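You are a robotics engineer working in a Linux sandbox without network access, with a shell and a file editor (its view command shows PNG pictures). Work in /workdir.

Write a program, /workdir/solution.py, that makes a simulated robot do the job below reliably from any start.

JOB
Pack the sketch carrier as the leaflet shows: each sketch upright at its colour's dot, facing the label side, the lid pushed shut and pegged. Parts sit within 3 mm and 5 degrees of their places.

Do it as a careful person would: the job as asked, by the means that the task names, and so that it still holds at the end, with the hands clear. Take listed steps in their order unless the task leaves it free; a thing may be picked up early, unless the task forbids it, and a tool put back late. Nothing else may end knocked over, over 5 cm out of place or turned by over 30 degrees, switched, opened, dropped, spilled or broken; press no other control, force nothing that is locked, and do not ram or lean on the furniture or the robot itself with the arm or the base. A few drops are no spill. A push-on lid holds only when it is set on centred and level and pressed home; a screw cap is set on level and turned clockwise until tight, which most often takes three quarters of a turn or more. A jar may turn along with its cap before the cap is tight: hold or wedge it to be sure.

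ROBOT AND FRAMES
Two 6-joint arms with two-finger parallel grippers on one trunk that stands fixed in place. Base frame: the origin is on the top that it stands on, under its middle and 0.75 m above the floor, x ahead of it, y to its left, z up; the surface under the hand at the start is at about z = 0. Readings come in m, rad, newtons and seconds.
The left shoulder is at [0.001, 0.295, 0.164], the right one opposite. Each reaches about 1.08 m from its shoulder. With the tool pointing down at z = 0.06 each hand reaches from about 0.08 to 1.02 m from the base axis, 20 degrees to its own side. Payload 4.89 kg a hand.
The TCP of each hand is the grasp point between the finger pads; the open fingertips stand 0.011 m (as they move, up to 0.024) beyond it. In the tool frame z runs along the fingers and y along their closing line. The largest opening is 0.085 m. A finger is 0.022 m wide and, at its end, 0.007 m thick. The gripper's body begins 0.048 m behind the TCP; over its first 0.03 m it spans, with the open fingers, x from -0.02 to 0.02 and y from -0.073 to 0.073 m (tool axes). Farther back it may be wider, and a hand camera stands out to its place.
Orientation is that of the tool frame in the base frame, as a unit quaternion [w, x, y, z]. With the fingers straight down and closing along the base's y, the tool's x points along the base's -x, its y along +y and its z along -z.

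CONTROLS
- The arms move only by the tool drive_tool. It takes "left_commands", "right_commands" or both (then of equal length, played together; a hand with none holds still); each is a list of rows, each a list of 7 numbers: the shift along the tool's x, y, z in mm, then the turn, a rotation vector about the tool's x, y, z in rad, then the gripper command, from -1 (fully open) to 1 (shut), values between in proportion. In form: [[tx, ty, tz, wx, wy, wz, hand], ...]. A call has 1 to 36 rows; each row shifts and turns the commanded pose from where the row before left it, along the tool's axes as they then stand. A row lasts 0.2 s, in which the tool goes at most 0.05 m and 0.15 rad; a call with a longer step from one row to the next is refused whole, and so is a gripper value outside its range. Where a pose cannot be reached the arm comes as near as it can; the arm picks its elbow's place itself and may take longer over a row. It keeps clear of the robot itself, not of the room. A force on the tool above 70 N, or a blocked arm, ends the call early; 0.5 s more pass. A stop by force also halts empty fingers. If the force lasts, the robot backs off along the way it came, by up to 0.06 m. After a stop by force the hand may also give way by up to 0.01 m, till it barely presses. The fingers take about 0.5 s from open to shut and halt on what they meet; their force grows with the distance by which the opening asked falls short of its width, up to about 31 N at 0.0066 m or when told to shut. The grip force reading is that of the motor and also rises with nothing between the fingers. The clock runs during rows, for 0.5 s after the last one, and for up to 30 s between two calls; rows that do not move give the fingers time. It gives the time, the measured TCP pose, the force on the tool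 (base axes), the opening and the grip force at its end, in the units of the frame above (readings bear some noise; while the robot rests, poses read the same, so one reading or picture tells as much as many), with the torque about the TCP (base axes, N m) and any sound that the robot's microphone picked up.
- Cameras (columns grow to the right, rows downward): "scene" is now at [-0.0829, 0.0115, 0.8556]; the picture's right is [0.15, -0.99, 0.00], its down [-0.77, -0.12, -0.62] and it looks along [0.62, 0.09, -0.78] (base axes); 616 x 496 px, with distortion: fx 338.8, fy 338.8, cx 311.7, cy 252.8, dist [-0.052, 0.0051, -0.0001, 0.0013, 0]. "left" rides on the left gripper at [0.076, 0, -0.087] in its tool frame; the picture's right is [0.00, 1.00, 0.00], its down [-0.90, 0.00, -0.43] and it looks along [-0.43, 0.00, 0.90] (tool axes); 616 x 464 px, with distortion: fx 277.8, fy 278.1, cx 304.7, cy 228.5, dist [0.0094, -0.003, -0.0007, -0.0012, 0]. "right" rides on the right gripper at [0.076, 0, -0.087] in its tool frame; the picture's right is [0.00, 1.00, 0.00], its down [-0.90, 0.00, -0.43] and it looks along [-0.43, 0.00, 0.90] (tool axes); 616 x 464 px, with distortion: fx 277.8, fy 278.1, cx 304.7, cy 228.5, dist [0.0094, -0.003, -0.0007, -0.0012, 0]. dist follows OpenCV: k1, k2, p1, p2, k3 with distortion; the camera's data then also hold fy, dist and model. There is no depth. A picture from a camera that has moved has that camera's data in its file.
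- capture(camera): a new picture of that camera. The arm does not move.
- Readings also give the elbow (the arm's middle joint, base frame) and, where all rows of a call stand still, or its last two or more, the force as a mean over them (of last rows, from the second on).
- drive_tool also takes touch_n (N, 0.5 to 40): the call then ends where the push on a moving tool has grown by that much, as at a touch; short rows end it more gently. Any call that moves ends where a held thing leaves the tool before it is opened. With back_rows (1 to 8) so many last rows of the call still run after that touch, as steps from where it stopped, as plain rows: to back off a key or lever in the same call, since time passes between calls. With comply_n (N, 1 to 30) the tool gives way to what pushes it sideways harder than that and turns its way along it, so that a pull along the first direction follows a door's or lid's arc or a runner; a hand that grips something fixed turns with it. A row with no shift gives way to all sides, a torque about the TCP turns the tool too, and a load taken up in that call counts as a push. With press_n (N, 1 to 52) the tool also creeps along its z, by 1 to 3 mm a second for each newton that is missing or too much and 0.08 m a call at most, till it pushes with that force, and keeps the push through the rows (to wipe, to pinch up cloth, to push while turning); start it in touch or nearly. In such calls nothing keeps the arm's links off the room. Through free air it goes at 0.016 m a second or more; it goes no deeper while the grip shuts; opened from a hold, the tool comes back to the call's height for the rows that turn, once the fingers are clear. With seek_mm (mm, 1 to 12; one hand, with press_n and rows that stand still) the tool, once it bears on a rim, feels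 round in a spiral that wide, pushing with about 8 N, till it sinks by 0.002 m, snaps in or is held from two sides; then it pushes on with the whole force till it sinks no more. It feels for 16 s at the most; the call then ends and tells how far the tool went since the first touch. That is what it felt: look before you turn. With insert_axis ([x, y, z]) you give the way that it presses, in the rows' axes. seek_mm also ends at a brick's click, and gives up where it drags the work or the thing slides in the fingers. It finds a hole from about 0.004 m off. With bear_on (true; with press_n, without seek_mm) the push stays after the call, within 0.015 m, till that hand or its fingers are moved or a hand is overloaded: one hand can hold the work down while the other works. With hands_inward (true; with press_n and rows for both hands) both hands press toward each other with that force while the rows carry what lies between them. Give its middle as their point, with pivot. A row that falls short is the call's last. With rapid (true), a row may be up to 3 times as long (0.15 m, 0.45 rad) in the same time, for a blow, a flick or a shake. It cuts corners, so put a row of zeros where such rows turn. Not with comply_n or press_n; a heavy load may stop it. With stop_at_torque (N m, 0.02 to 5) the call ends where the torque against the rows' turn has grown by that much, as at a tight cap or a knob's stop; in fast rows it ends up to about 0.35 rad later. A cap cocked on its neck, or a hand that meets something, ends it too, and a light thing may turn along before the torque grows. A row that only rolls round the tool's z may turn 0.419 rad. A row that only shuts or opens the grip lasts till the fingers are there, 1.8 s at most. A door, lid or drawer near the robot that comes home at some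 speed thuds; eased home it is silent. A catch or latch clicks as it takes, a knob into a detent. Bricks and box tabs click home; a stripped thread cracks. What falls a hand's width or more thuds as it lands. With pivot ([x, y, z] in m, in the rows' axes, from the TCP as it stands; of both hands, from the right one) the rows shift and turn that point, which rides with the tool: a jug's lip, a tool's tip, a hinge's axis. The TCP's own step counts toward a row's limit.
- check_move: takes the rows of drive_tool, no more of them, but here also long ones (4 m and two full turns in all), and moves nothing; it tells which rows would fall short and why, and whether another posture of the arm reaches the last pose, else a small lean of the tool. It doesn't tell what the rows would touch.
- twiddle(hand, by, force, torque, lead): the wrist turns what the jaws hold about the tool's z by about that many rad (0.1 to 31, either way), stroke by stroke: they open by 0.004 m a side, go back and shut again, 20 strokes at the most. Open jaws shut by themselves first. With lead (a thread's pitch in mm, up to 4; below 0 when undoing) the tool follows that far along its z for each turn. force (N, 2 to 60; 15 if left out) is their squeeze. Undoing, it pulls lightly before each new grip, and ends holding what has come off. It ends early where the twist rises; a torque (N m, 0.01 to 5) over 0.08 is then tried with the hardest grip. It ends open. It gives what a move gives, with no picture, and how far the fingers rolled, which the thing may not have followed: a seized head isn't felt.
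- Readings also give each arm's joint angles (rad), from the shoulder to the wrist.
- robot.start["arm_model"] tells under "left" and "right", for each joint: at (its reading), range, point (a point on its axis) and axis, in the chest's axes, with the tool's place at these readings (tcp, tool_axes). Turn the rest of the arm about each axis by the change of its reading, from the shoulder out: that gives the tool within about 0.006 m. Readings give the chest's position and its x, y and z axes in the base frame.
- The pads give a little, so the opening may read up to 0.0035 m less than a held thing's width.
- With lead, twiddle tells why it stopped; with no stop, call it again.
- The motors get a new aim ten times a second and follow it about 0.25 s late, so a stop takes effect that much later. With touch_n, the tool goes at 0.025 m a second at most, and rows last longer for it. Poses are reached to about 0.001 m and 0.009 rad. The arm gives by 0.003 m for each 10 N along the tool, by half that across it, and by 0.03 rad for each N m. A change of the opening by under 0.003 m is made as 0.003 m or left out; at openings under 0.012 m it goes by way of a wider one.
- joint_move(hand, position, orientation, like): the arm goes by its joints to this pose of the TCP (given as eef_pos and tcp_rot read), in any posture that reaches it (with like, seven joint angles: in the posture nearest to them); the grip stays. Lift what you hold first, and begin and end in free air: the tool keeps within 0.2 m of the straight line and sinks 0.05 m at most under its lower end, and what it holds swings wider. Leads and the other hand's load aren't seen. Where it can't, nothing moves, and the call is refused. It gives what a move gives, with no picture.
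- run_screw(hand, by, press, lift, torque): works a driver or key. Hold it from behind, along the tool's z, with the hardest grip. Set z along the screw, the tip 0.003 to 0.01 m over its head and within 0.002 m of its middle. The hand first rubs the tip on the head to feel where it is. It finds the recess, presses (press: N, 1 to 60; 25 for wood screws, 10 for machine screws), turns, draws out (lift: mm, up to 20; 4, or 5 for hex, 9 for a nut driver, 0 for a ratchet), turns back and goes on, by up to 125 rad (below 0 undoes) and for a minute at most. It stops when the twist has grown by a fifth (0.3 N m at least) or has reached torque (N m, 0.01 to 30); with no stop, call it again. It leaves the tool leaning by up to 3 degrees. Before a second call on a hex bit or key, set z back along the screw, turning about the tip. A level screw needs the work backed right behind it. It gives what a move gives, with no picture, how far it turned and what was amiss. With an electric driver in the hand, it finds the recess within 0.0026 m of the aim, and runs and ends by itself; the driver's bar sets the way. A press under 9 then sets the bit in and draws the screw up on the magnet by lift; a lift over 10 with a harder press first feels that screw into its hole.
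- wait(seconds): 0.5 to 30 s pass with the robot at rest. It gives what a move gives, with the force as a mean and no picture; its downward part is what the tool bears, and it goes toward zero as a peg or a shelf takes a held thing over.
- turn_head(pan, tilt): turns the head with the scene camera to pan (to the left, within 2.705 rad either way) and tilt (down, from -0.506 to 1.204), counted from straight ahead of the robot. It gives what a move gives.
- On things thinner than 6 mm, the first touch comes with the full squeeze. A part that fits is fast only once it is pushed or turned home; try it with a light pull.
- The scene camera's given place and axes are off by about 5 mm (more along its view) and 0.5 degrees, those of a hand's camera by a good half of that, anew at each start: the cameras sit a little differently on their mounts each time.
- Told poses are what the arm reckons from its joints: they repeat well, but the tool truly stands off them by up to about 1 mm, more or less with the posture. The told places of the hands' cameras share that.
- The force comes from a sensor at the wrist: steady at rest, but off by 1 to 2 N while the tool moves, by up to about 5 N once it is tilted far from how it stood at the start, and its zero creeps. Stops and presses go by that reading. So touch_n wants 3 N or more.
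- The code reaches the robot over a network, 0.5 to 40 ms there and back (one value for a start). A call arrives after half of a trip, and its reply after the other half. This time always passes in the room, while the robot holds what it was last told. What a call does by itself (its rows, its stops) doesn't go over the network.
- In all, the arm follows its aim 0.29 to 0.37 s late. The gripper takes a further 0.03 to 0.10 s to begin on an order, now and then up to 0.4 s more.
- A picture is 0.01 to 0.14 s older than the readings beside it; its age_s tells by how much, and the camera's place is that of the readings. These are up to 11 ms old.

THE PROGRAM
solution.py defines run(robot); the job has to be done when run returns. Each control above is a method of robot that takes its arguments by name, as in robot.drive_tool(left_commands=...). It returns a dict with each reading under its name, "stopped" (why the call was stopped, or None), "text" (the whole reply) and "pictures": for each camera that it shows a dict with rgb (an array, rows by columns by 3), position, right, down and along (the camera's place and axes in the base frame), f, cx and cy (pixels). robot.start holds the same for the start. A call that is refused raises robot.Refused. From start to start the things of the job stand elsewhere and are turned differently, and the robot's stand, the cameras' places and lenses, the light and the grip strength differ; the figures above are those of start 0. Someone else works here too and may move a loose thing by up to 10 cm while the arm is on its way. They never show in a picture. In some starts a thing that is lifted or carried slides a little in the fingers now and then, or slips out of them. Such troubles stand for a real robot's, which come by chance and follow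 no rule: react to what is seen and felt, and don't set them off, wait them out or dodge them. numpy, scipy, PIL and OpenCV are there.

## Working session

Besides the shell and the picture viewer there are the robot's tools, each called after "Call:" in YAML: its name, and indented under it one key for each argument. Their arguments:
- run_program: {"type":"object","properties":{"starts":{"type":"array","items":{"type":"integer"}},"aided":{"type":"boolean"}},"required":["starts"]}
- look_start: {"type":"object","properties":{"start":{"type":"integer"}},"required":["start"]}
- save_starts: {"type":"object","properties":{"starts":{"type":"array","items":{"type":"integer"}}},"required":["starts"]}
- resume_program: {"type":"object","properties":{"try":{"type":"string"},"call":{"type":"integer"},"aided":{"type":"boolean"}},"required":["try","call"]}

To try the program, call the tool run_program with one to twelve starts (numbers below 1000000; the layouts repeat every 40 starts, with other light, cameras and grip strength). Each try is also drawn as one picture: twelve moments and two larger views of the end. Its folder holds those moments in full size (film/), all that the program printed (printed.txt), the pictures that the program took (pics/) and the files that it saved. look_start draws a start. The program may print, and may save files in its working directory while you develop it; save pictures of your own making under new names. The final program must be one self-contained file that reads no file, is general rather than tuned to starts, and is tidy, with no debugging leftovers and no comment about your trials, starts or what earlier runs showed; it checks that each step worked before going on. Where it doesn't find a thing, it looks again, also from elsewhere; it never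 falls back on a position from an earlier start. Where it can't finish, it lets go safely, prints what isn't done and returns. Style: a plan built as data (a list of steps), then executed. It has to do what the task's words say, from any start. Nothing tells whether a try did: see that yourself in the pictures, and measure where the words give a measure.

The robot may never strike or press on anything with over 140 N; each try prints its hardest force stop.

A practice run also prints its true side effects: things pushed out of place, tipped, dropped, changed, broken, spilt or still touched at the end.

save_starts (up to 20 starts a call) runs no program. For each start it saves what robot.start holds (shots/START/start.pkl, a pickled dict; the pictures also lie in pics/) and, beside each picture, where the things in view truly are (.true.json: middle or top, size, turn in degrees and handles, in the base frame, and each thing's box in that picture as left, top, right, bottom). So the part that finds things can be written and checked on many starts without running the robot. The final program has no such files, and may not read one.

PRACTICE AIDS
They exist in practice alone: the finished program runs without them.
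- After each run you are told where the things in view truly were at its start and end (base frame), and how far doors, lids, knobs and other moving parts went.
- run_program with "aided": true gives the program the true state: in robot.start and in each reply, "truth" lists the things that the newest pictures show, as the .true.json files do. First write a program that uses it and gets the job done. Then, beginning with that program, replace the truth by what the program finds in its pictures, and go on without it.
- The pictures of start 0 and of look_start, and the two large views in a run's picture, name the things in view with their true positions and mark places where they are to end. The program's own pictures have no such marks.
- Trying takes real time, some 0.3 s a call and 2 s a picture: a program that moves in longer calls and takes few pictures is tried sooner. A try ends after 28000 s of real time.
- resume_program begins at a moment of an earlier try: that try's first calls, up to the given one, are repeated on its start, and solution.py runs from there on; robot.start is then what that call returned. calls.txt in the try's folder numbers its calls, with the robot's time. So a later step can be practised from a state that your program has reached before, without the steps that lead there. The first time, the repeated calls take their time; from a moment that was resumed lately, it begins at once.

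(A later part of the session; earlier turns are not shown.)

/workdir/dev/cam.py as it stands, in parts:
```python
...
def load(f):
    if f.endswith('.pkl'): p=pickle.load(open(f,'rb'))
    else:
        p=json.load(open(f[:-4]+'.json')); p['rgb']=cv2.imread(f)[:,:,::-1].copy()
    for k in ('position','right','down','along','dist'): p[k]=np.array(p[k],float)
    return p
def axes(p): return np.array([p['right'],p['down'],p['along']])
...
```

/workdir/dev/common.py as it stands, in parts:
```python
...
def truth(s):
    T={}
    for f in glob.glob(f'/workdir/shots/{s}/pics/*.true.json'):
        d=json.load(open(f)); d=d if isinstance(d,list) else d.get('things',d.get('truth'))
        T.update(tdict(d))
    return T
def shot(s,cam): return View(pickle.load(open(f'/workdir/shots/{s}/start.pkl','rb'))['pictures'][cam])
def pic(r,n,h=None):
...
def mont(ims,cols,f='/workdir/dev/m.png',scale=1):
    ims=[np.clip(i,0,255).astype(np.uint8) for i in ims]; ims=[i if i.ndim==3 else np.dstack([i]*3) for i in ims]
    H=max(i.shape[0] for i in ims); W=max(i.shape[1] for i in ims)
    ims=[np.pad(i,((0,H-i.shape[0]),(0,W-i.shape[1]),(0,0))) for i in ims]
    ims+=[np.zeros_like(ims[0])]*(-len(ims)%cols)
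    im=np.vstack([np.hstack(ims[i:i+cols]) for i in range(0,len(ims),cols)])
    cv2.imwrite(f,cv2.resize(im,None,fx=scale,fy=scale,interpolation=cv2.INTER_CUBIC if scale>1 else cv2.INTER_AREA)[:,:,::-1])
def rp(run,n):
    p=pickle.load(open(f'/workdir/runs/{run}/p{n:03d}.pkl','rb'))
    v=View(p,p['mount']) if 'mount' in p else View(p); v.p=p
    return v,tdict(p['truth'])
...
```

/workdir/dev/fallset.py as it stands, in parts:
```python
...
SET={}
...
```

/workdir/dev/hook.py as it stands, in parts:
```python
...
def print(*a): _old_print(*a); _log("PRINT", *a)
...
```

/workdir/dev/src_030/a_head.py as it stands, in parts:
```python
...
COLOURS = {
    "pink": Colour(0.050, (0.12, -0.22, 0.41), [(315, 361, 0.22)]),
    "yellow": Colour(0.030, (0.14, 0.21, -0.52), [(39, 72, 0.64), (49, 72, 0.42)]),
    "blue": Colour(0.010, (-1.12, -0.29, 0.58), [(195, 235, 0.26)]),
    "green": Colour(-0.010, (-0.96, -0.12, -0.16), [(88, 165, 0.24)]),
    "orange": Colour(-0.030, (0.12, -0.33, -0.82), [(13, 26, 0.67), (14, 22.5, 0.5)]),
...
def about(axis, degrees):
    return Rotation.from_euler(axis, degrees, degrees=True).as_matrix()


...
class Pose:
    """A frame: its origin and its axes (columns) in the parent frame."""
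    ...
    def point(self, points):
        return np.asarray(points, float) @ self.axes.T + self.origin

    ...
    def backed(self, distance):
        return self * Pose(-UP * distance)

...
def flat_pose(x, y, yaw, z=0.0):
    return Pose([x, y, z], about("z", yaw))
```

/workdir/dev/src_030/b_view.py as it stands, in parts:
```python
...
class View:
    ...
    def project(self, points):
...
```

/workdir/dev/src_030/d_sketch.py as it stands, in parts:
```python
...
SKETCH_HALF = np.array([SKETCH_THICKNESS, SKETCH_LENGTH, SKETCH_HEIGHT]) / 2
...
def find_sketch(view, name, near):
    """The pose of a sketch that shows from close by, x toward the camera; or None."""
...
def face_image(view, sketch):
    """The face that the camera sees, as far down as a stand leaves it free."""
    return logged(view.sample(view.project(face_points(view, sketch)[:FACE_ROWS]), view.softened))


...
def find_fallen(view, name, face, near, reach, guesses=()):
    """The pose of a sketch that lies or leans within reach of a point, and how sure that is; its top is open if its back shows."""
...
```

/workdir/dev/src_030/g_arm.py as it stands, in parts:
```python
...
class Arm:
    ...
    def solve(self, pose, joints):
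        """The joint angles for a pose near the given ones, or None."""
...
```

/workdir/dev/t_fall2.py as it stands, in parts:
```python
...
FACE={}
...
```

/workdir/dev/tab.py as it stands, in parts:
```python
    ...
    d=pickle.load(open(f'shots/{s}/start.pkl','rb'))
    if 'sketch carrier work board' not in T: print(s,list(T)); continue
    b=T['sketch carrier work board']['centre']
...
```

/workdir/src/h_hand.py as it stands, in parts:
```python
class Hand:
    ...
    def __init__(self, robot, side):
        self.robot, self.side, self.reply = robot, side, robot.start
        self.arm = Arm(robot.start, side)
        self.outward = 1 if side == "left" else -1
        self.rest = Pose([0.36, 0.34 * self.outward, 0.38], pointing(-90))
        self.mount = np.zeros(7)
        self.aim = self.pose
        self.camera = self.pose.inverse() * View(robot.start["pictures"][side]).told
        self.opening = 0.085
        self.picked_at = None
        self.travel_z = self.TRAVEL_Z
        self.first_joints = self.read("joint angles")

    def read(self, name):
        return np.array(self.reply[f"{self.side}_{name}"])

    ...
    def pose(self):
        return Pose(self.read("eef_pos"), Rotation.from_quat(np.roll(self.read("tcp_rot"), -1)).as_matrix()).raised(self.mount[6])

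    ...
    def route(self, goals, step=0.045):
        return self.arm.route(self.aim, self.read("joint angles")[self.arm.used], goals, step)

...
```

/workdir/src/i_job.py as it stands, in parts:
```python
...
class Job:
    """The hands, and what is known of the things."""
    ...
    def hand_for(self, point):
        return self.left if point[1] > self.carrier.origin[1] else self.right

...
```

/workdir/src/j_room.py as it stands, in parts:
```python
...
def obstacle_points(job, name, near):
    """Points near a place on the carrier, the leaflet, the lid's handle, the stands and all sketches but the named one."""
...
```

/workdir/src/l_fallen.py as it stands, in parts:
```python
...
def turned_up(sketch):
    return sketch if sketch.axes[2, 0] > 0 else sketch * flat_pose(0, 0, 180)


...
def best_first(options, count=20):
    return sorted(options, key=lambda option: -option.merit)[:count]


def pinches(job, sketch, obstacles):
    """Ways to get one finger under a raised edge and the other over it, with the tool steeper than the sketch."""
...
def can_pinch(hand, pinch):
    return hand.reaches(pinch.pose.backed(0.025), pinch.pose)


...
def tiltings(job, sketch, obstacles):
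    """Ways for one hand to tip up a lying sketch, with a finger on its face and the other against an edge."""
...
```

```bash
cd /workdir/dev; cat fallset.py; cat t_fall4.py | head -60; cat exp_drops2.py | head -50
```

```text
from common import *
SET={}
for s in (2,6,13,23,27):
    r=f'021_start{s}'; tag=None; T={}
    for l in open(f'/workdir/runs/{r}/log.txt'):
        w=l.split()
        if w[0] in('FACE','WIDE','CLOSE'): tag=(w[1],w[0]+''.join(w[2:]))
        elif w[0]=='PIC':
            T.update(rp(r,int(w[1]))[1])
            if tag: SET.setdefault((r,tag[0]),{})[tag[1]]=(int(w[1]),T.get(tag[0])); tag=None
if __name__=='__main__':
    ims=[]
    for (r,name),d in SET.items():
        if r in('021_start2','021_start13'):
            v=rp(r,d['FACE1'][0])[0]; p=find_sketch(rp(r,d['FACE-1'][0])[0],name,np.array(d['FACE1'][1]['centre']))
            p=p*flat_pose(0,0,180)
            a,dn=np.meshgrid(np.arange(-0.0625,0.0625,0.0006),np.arange(-0.045,0.045,0.0006))
            ims.append(v.sample(v.project(p.point(np.stack([0*a+0.0015,a,-dn],-1)))))
    mont(ims,6,f='/workdir/dev/m2.png')
    mont([rp(r,d['CLOSE'][0])[0].rgb[:340,130:490] for (r,name),d in SET.items() if 'CLOSE' in d],6,scale=0.62)
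    print([(r[9:],n,d['CLOSE'][1]['tilt']) for (r,n),d in SET.items() if 'CLOSE' in d])
from t_fall2 import *
L=[(r,name,d['WIDE'][0],d['CLOSE'][1],FACE[r,name]) for (r,name),d in SET.items() if 'CLOSE' in d]
for r,name,k in [('020_start12','pink',14),('020_start12','orange',18),('020_start20','orange',18),('020_start26','orange',18),('017_start21','orange',38),('017_start22','orange',38),('020_start0','green',17),('020_start0','purple',19),('020_start3','green',17),('020_start5','purple',19),('020_start12','yellow',15),('020_start12','blue',16),('020_start26','blue',16),('020_start20','yellow',15),('020_start20','pink',14)]:
    L.append((r,name,k,rp(r,k)[1][name],FACE['021_start2',name]))
for r,name,k,t,face in L:
    v=rp(r,k)[0]; t0=time.time()
    p,s=find_fallen(v,name,face,v.onto(v.centre-[0,60],0.02)[0],0.3)
    print(r,name,k,f"z{t['centre'][2]*1000:.0f} {s:.2f}",p and err(p,t),p and ('face' if p.axes[:,0]@(v.pose.origin-p.origin)>0 else 'back'),f'{time.time()-t0:.1f}s')

def _truth(job, name, cam="scene"):
    for t in job.robot.capture(camera=cam)["truth"]:
        if name in t["name"]: return t
def _carry_and_drop(h, goals, steps, share):
    poses = [h.aim]
    for g, s in zip(goals, steps):
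        poses += next(ways(poses[-1], g, s))
    n = max(3, int(round(share * (len(poses) - 1))))
    poses = poses[:n + 3]
    rows = []
    for i, (a, b) in enumerate(zip(poses, poses[1:])):
        r = a.inverse() * b
        rows.append([*(1000 * r.origin), *turn_of(r.axes), 1.0 if i < n else 0.75])
    rows += [[0] * 6 + [0.75]] * 3
    h.reply = h.robot.drive_tool(**{f"{h.side}_commands": np.array(rows, float).tolist()})
    h.aim, h.opening, h.picked_at = h.pose, 0.02, None
    return n, len(poses)
def _exp(robot):
    job = Job(robot)
    find_carrier(job); calibrate(job, "left"); calibrate(job, "right")
    rng = np.random.default_rng(int(abs(job.left.mount[0]) * 1e9))
    T = {_short(t["name"]): t for t in robot.start["truth"]}
    for name in COLOURS:
        t = T.get(name) or _truth(job, name)
        if t is None: continue
        c = np.array(t["centre"]); h = job.use(job.hand_for(c))
        try:
            for side in (-1, 1):
                _log("FACE", name, side); h.look_from(Pose(c + [side * 0.1, -0.03, 0], pointing(-90)).at_height(0.2), opening=0.015)
            g = Pose(c + [0.001, 0, 0]) * SKETCH_GRIP
            h.travel(g.raised(0.06), opening=0.04); h.take(g, 0.003)
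            hover = job.carrier * slot_of(name).shifted([0, -0.010, 0.128]) * SKETCH_GRIP
            share = rng.uniform(0.42, 1.0)
            _log("DROP", name, _carry_and_drop(h, [h.aim.at_height(0.24), hover], [0.025, 0.045], share))
            _log("WIDE", name); h.look_from(Pose([job.carrier.origin[0] + 0.03, job.carrier.origin[1] + (0.12 if h is job.left else -0.18), 0.38], pointing(-90)), opening=0.015)
            c = np.array(_T[name]["centre"])
            if _T[name]["tilt"] > 8:
                yaw = 90 if c[1] > job.carrier.origin[1] else -90
                _log("CLOSE", name); h.look_from(h.vantage(c, yaw, 0.25, 10), opening=0.015)
        except Trouble as e: _log("TROUBLE", e)
    job.left.park(); job.right.park(); job.scene()
    for v in job.overviews(): pass
    job.right.park()
def run(robot): _exp(_Spy(robot))
```

```bash
cd /workdir/dev; cat > mk_land.py <<'E'
from t_fall2 import *
L=[(r,name,d['CLOSE'][0],d['CLOSE'][1],FACE[r,name]) for (r,name),d in SET.items() if 'CLOSE' in d]
for r,name,k in [('020_start12','pink',14),('020_start12','orange',18),('020_start20','orange',18),('020_start26','orange',18),('017_start21','orange',38),('017_start22','orange',38),('020_start0','green',17),('020_start0','purple',19),('020_start3','green',17),('020_start5','purple',19),('020_start12','yellow',15),('020_start12','blue',16),('020_start26','blue',16),('020_start20','yellow',15),('020_start5','blue',16),('020_start5','green',17),('020_start5','yellow',15),('020_start3','yellow',15),('020_start26','green',17),('020_start26','purple',19),('020_start20','purple',19)]:
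    L.append((r,name,k,rp(r,k)[1].get(name),FACE['021_start2',name]))
for r,name,k in [('034_start2','blue',43),('034_start13','pink',20),('034_start6','yellow',27)]:
    L.append((r,name,k,rp(r,k)[1].get(name),FACE['021_start2',name]))
out=[]
for r,name,k,t,face in L:
    if t is None: continue
    v=rp(r,k)[0]
    p,s=find_fallen(v,name,face,np.array(t['centre']),0.06)
    if p is not None and s>0.6 and np.linalg.norm(p.origin-t['centre'])<0.012:
        out.append((r,name,np.array(t['centre']),p.axes)); print(r,name,np.array(t['centre'])*1000,round(s,2),round(np.degrees(np.arccos(abs(p.axes[2,0])))))
pickle.dump(out,open('land.pkl','wb'))
E
time python3 mk_land.py 2>&1 | tail -50; ls ../shots | tr '\n' ' '
```

```text
021_start2 green [432.  48. 116.] 0.75 14
021_start6 purple [507. 156.  15.] 0.74 1
021_start13 green [625. 223.  27.] 0.85 14
021_start13 purple [601. 301.  29.] 0.82 14
021_start23 purple [588. 233.  28.] 0.81 13
021_start27 orange [577. -84.  52.] 0.87 65
021_start27 purple [459. 168.  64.] 0.96 55
020_start12 pink [ 508. -221.   21.] 0.92 12
020_start12 orange [ 585. -152.   25.] 0.96 17
020_start20 orange [ 526. -200.  114.] 0.83 12
020_start26 orange [470. -60. 119.] 0.97 15
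017_start21 orange [ 568. -270.   21.] 0.97 10
017_start22 orange [ 565. -148.   25.] 0.97 12
020_start0 green [504. 317.  25.] 0.82 4
020_start0 purple [469.  10. 116.] 0.97 11
020_start5 purple [608. 299.  24.] 0.98 10
020_start12 blue [ 366. -217.    9.] 0.95 9
020_start26 blue [ 448. -213.   27.] 0.93 21
020_start5 blue [ 512. -175.   22.] 0.95 14
020_start5 green [511. 358.  22.] 0.94 16
020_start5 yellow [533. 229.  14.] 0.75 4
020_start26 green [463. 167.  12.] 0.89 0
020_start20 purple [581.  87.  26.] 0.69 7
034_start2 blue [ 473. -184.   24.] 1.0 16
034_start13 pink [ 558. -163.   21.] 0.94 12
034_start6 yellow [544. 306.  54.] 0.99 75
0 1 10 11 12 13 14 15 16 17 19 2 20 21 22 23 24 25 26 27 28 29 3 30 31 32 33 34 35 36 37 38 39 4 5 6 7 8 9 
real	1m59.934s
user	3m27.835s
sys	0m2.003s
```

```bash
cd /workdir/dev; head -30 t_fall2.py; python3 - <<'E'
from fallset import *
print([(r[9:],n,d['CLOSE'][1]['tilt'],d['CLOSE'][1]['centre'][2]) for (r,n),d in SET.items() if 'CLOSE' in d])
E
```

```text
from fallset import *
FACE={}
for (r,name),d in SET.items():
    vb=rp(r,d['FACE-1'][0])[0]; p=find_sketch(vb,name,np.array(d['FACE1'][1]['centre']))
    if p is None: print('no back',r,name); continue
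    FACE[r,name]=face_image(rp(r,d['FACE1'][0])[0],p)
    if __name__=='__main__' and r=='021_start2': print(name,'detail %.3f %.3f'%(detail_of(face_image(vb,p)),detail_of(FACE[r,name])))
def err(p,t): return '%s t%.0f/%d'%(np.round((p.origin-t['centre'])*1000),np.degrees(np.arccos(abs(p.axes[2,2]))),min(t['tilt'],180-t['tilt']))
if __name__=='__main__':
  for (r,name),d in SET.items():
    if 'CLOSE' not in d or (r,name) not in FACE: continue
    t=d['CLOSE'][1]; c=np.array(t['centre']); out=f"{r[9:]} {name} z{c[2]*1000:.0f}"
    for key in ('WIDE','CLOSE'):
        v=rp(r,d[key][0])[0]; t0=time.time()
        mid=v.onto(v.centre-[0,60],0.02)[0] if key=='WIDE' else c
        ms=sorted(sum((face_matches(v,FACE[r,name],[mid[0],mid[1],z],0.3 if key=='WIDE' else 0.08)[:2] for z in (0.02,0.12)),[]),key=lambda m:-m[0])
        fits=[fit_face(v,FACE[r,name],m[1]) for m in ms[:3]]; p,l=max(fits,key=lambda f:f[1])
        q,sh=fit_edges(v,p,sketch_edges,[0.003]*3+[0.05]*3)
        out+=f" | m{ms[0][0]:.2f} l{l:.2f}"+(f" {err(p,t)} > {err(q,t)} s{sh:.2f}" if l>0.5 else '')+f' {time.time()-t0:.1f}s'
    print(out)
[('2', 'yellow', 86, 0.015), ('2', 'green', 83, 0.116), ('2', 'orange', 12, 0.055), ('2', 'purple', 94, 0.015), ('6', 'pink', 77, 0.022), ('6', 'yellow', 90, 0.012), ('6', 'green', 84, 0.023), ('6', 'orange', 90, 0.023), ('6', 'purple', 90, 0.015), ('13', 'pink', 46, 0.127), ('13', 'blue', 49, 0.124), ('13', 'green', 90, 0.027), ('13', 'orange', 71, 0.026), ('13', 'purple', 102, 0.029), ('23', 'pink', 104, 0.023), ('23', 'green', 90, 0.012), ('23', 'orange', 76, 0.023), ('23', 'purple', 93, 0.028), ('27', 'yellow', 86, 0.015), ('27', 'blue', 49, 0.127), ('27', 'green', 88, 0.028), ('27', 'orange', 25, 0.052), ('27', 'purple', 92, 0.064)]
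```

```bash
cd /workdir/dev; cat > t_tmp.py <<'E'
from fallset import *
F0={}
for (r,name),d in SET.items():
    vb=rp(r,d['FACE-1'][0])[0]; p=find_sketch(vb,name,np.array(d['FACE1'][1]['centre']))
    if p is not None: F0[r,name]=face_image(rp(r,d['FACE1'][0])[0],p)
ims=[]
for (r,name),d in SET.items():
    if 'CLOSE' not in d or (r,name) not in F0: continue
    t=d['CLOSE'][1]; v=rp(r,d['CLOSE'][0])[0]
    p,s=find_fallen(v,name,F0[r,name],np.array(t['centre']),0.06)
    print(r[9:],name,t['centre'][2],round(s,2),p and np.round((p.origin-t['centre'])*1000),p and ('face' if p.axes[:,0]@(v.pose.origin-p.origin)>0 else 'back'))
    im=v.rgb.copy()
    if p: cv2.polylines(im,[v.project(p.point(SKETCH_HALF*[[0,1,1],[0,1,-1],[0,-1,-1],[0,-1,1]])).astype(np.int32)],True,(255,0,0),1)
    cv2.putText(im,f'{r[9:]} {name} {s:.2f}',(135,20),0,0.7,(255,0,0),2); ims.append(im[:340,130:490])
mont(ims,6,scale=0.7)
E
python3 t_tmp.py
```

```text
2 yellow 0.015 0.31 [27. 37. 66.] face
2 green 0.116 0.75 [ 1. -2. -0.] face
2 orange 0.055 0.35 [-21.  -3.  90.] face
2 purple 0.015 0.22 [ -6. -23.  66.] face
6 pink 0.022 0.49 [ 5. 38. 48.] face
6 yellow 0.012 0.29 [ -9.  12. 159.] face
6 green 0.023 0.5 [ 2. -8. 57.] face
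6 orange 0.023 0.35 [ 19. -10. 129.] face
6 purple 0.015 0.74 [ 2. -0.  1.] face
13 pink 0.127 0.67 [-2. 19. 13.] back
13 blue 0.124 0.57 [  0.   3. -12.] back
13 green 0.027 0.85 [ 1. -0.  1.] back
13 orange 0.026 0.42 [-45.  77.  28.] face
13 purple 0.029 0.82 [1. 0. 0.] face
23 pink 0.023 0.49 [ 8. 47. 69.] face
23 green 0.012 0.37 [-17.  -5. 111.] face
23 orange 0.023 0.34 [ 28. -56. 119.] face
23 purple 0.028 0.81 [0. 1. 0.] face
27 yellow 0.015 0.27 [34. 42. 48.] face
27 blue 0.127 0.53 [ 1.  7. 11.] face
27 green 0.028 0.33 [42. 92. 88.] face
27 orange 0.052 0.87 [-1. -1. -2.] face
27 purple 0.064 0.96 [-0.  1.  0.] face
```

View /workdir/dev/m.png

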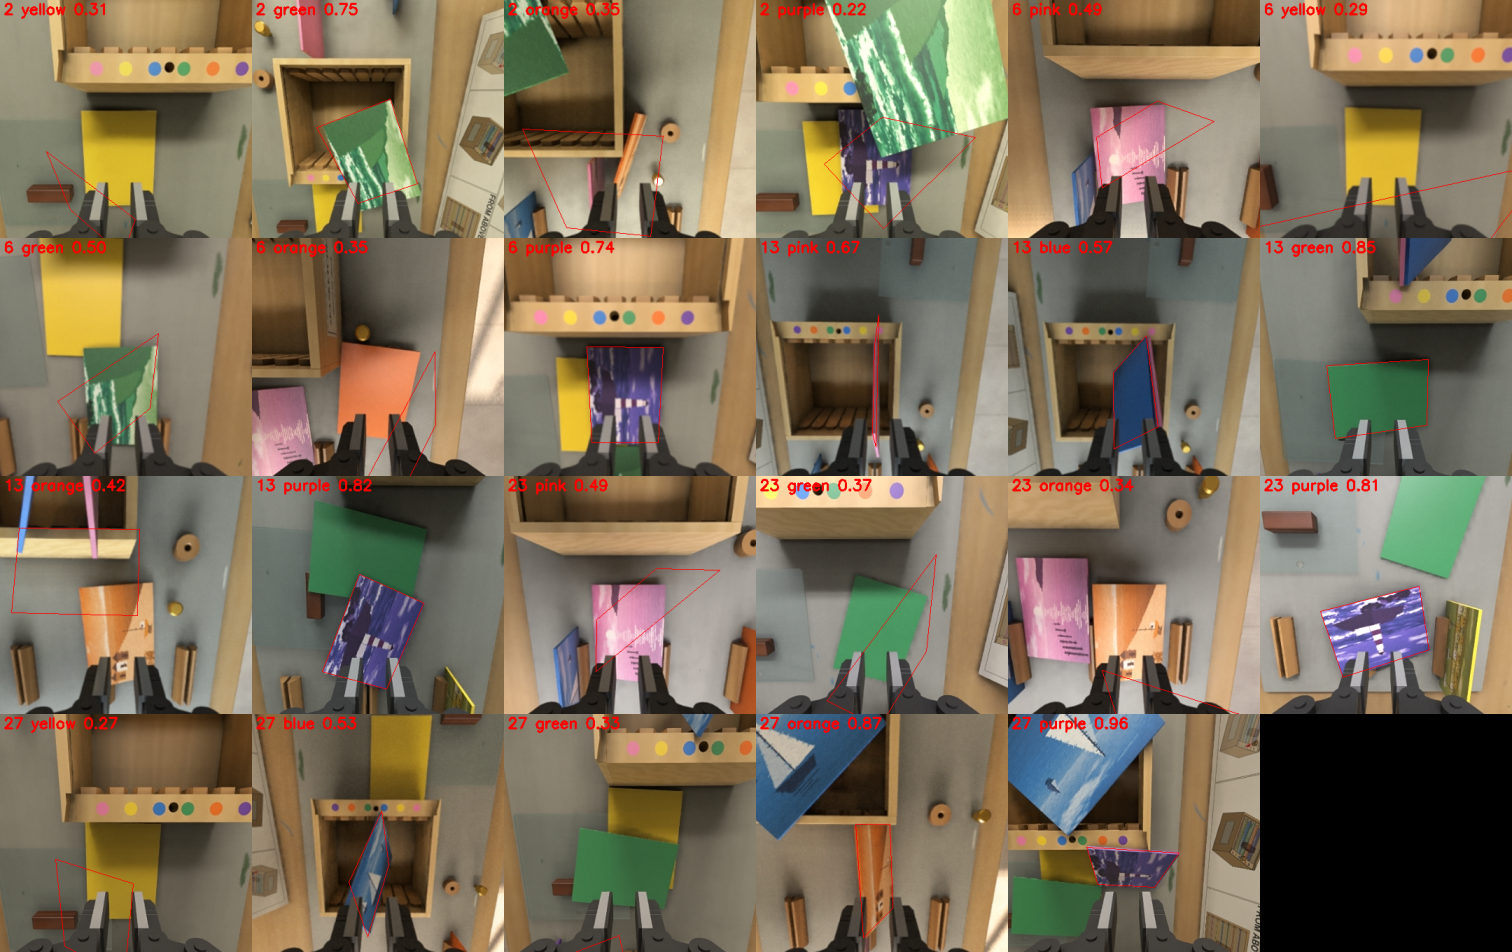

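```bash
cd /workdir/dev; cat > lab.py <<'E'
from common import *
exec(''.join(open(f).read() for f in sorted(glob.glob('/workdir/src/[h-n]_*.py'))))
from types import SimpleNamespace as NS
class FakeRobot:
    def __init__(s,start): s.start=start
    def check_move(s,**k): return {'text':''}
def fake_job(s,name):
    st=pickle.load(open(f'/workdir/shots/{s}/start.pkl','rb')); T=truth(s)
    job=Job(FakeRobot(st)); b=np.array(T['work board']['centre'])
    c=T['carrier']['centre']; job.carrier=flat_pose(c[0]+0.003,c[1],0)
    for n,(x,y) in dict(blue=(-99,-270),pink=(11,-270),orange=(121,-270),yellow=(-99,305),green=(11,305),purple=(121,305)).items():
        job.stands[n]=Pose([b[0]+x/1000,b[1]+y/1000,0.056])
    job.packed=set(list(COLOURS)[:list(COLOURS).index(name)])
    l=T['lid']; job.lid=flat_pose(l['centre'][0],l['centre'][1],l['yaw']-90,0.035)*Pose([0,0.02,0])
    for h in (job.left,job.right):
        path=h.route([h.rest]); j=h.read('joint angles')[h.arm.used]
        for p in path: j=h.arm.solve(p,j)
        full=h.read('joint angles'); full[h.arm.used]=j; h.reply=dict(h.reply); h.reply[f'{h.side}_joint angles']=full; h.aim=h.rest
    job.use=lambda h:h
    return job
LAND=[(int(r.split('start')[1]),n,turned_up(Pose(c,a))) for r,n,c,a in pickle.load(open('land.pkl','rb'))]
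def synth(s,n,c,yaw,tilt):
    LAND.append((s,n,turned_up(Pose(np.array(c)/1000,about('z',yaw-90)@about('y',tilt)))))
for a in [(2,'yellow',(500,166,15),90,86),(2,'purple',(457,152,15),90,94),(6,'pink',(498,-164,22),93,103),(6,'yellow',(548,170,12.5),88,90),(6,'green',(503,284,23),91,78),
          (13,'orange',(632,-113,26),94,109),(23,'pink',(566,-267,23),90,76),(23,'green',(528,93,12.5),73,90),(23,'orange',(654,-294,23),90,104),(27,'yellow',(551,196,15),89,86),
          (1,'purple',(581,234,16),97,86),(3,'green',(479,161,12.5),91,90),(3,'yellow',(508,318,21),90,79),(23,'green',(548,138,12.5),90,90),(2,'green',(451,246,12.5),93,90),(6,'yellow',(559,150,14),90,87),
          (2,'yellow',(493,191,15),91,87),(12,'purple',(625,355,23),91,104),(23,'yellow',(519,236,28),88,70),(23,'blue',(575,-242,23),85,75),(2,'pink',(574,-159,22),89,76)]: synth(*a)
def options(job,sk,ob):
    ps=[p for p in best_first(pinches(job,sk,ob)) if can_pinch(job.hand_for(p.pose.backed(0.2).origin),p)]
    return ps
if __name__=='__main__':
  for s,n,sk in LAND:
    job=fake_job(s,n); ob=obstacle_points(job,n,sk.origin); t0=time.time()
    ps=options(job,sk,ob); ts=[] if ps else best_first(tiltings(job,sk,ob))
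    print(s,n,np.round((sk.origin-job.carrier.origin)*1000),'n',np.round(sk.axes[:,0]*100),'pinch',len(ps),ps and f'{ps[0].merit*1000:.1f} open {ps[0].opening*1000:.0f}','tilt',len(ts),ts and f'{ts[0].merit*1000:.1f} open {ts[0].pinches[0].opening*1000:.0f}',f'{time.time()-t0:.1f}s')
E
python3 lab.py
```

```text
2 green [-36.  42. 116.] n [-8. 24. 97.] pinch 16 3.8 open 22 tilt 0 [] 1.5s
6 purple [-11. 150.  15.] n [  2.   1. 100.] pinch 0 [] tilt 1 7.2 open 20 2.8s
13 green [ 57. 167.  27.] n [-24.  -2.  97.] pinch 9 -1.5 open 23 tilt 0 [] 1.0s
13 purple [ 33. 245.  29.] n [-24.  -4.  97.] pinch 20 4.0 open 20 tilt 0 [] 0.8s
23 purple [ 20. 327.  28.] n [-22.   0.  97.] pinch 20 1.9 open 23 tilt 0 [] 0.7s
27 orange [  59. -140.   52.] n [90.  8. 43.] pinch 20 8.0 open 14 tilt 0 [] 0.7s
27 purple [-59. 112.  64.] n [ 4. 82. 57.] pinch 8 4.0 open 18 tilt 0 [] 0.4s
12 pink [ -10. -227.   21.] n [-21.   0.  98.] pinch 0 [] tilt 0 [] 0.1s
12 orange [  67. -158.   25.] n [29.  5. 95.] pinch 6 2.6 open 23 tilt 0 [] 0.4s
20 orange [ -42. -106.  114.] n [ -0. -21.  98.] pinch 20 4.3 open 20 tilt 0 [] 0.6s
26 orange [-48. -16. 119.] n [23. 11. 97.] pinch 0 [] tilt 0 [] 0.5s
21 orange [ 100. -226.   21.] n [-17.  -2.  99.] pinch 0 [] tilt 0 [] 0.1s
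22 orange [  47. -154.   25.] n [-2. 21. 98.] pinch 14 3.6 open 20 tilt 0 [] 0.6s
0 green [-14. 311.  25.] n [  5.  -5. 100.] pinch 0 [] tilt 3 9.6 open 22 2.2s
0 purple [-49.   4. 116.] n [19.  1. 98.] pinch 1 1.0 open 23 tilt 0 [] 0.7s
5 purple [ 90. 293.  24.] n [17. -3. 98.] pinch 6 2.6 open 23 tilt 0 [] 0.2s
12 blue [-152. -223.    9.] n [-16.   0.  99.] pinch 0 [] tilt 0 [] 0.1s
26 blue [ -70. -169.   27.] n [-15.  33.  93.] pinch 20 4.2 open 20 tilt 0 [] 0.7s
5 blue [  -6. -181.   22.] n [-23.   0.  97.] pinch 1 -3.0 open 23 tilt 0 [] 0.2s
5 green [ -7. 352.  22.] n [-28.  -2.  96.] pinch 2 -4.5 open 23 tilt 0 [] 0.2s
5 yellow [ 15. 223.  14.] n [ -7.  -0. 100.] pinch 0 [] tilt 3 8.7 open 23 4.5s
26 green [-55. 211.  12.] n [ -0.   0. 100.] pinch 0 [] tilt 4 12.8 open 18 3.5s
20 purple [ 13. 181.  26.] n [-4. 11. 99.] pinch 2 -3.6 open 23 tilt 0 [] 0.3s
2 blue [   5. -190.   24.] n [-27.   0.  96.] pinch 0 [] tilt 1 5.9 open 22 1.8s
13 pink [ -10. -219.   21.] n [-20.   0.  98.] pinch 0 [] tilt 0 [] 0.1s
6 yellow [ 26. 300.  54.] n [-96.   9.  26.] pinch 10 6.6 open 14 tilt 0 [] 0.4s
2 yellow [ 32. 160.  15.] n [ -7.   0. 100.] pinch 0 [] tilt 3 5.2 open 20 3.7s
2 purple [-11. 146.  15.] n [  7.   0. 100.] pinch 0 [] tilt 1 6.1 open 20 1.9s
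6 pink [ -20. -170.   22.] n [22.  1. 97.] pinch 0 [] tilt 0 [] 0.1s
6 yellow [ 30. 164.  12.] n [ -0.   0. 100.] pinch 0 [] tilt 3 3.5 open 20 2.3s
6 green [-15. 278.  23.] n [-21.  -0.  98.] pinch 11 -0.6 open 23 tilt 0 [] 0.3s
13 orange [  64. -169.   26.] n [32.  2. 95.] pinch 12 3.8 open 22 tilt 0 [] 0.4s
23 pink [  -2. -173.   23.] n [-24.   0.  97.] pinch 1 -1.7 open 23 tilt 0 [] 0.1s
23 green [-40. 187.  12.] n [ -0.   0. 100.] pinch 0 [] tilt 2 8.6 open 22 2.5s
23 orange [  86. -200.   23.] n [24.  0. 97.] pinch 6 2.4 open 22 tilt 0 [] 0.3s
27 yellow [ 33. 140.  15.] n [ -7.   0. 100.] pinch 0 [] tilt 1 5.0 open 20 1.8s
1 purple [ 13. 178.  16.] n [ -7.  -1. 100.] pinch 0 [] tilt 4 10.4 open 22 4.1s
3 green [-39. 155.  12.] n [ -0.   0. 100.] pinch 0 [] tilt 1 9.4 open 20 2.5s
3 yellow [-10. 312.  21.] n [-19.   0.  98.] pinch 0 [] tilt 0 [] 0.1s
23 green [-20. 232.  12.] n [ -0.   0. 100.] pinch 0 [] tilt 6 11.0 open 22 3.3s
2 green [-17. 240.  12.] n [ -0.   0. 100.] pinch 0 [] tilt 6 9.9 open 22 3.4s
6 yellow [ 41. 144.  14.] n [ -5.   0. 100.] pinch 0 [] tilt 2 3.9 open 20 1.6s
2 yellow [ 25. 185.  15.] n [ -5.  -0. 100.] pinch 0 [] tilt 3 5.5 open 20 2.4s
12 purple [107. 349.  23.] n [24.  0. 97.] pinch 0 [] tilt 0 [] 0.1s
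23 yellow [-49. 330.  28.] n [-34.   1.  94.] pinch 10 2.4 open 22 tilt 0 [] 0.5s
23 blue [   7. -148.   23.] n [-26.   2.  97.] pinch 3 -4.4 open 23 tilt 0 [] 0.3s
2 pink [ 106. -165.   22.] n [-24.   0.  97.] pinch 6 -12.6 open 23 tilt 0 [] 0.4s
```

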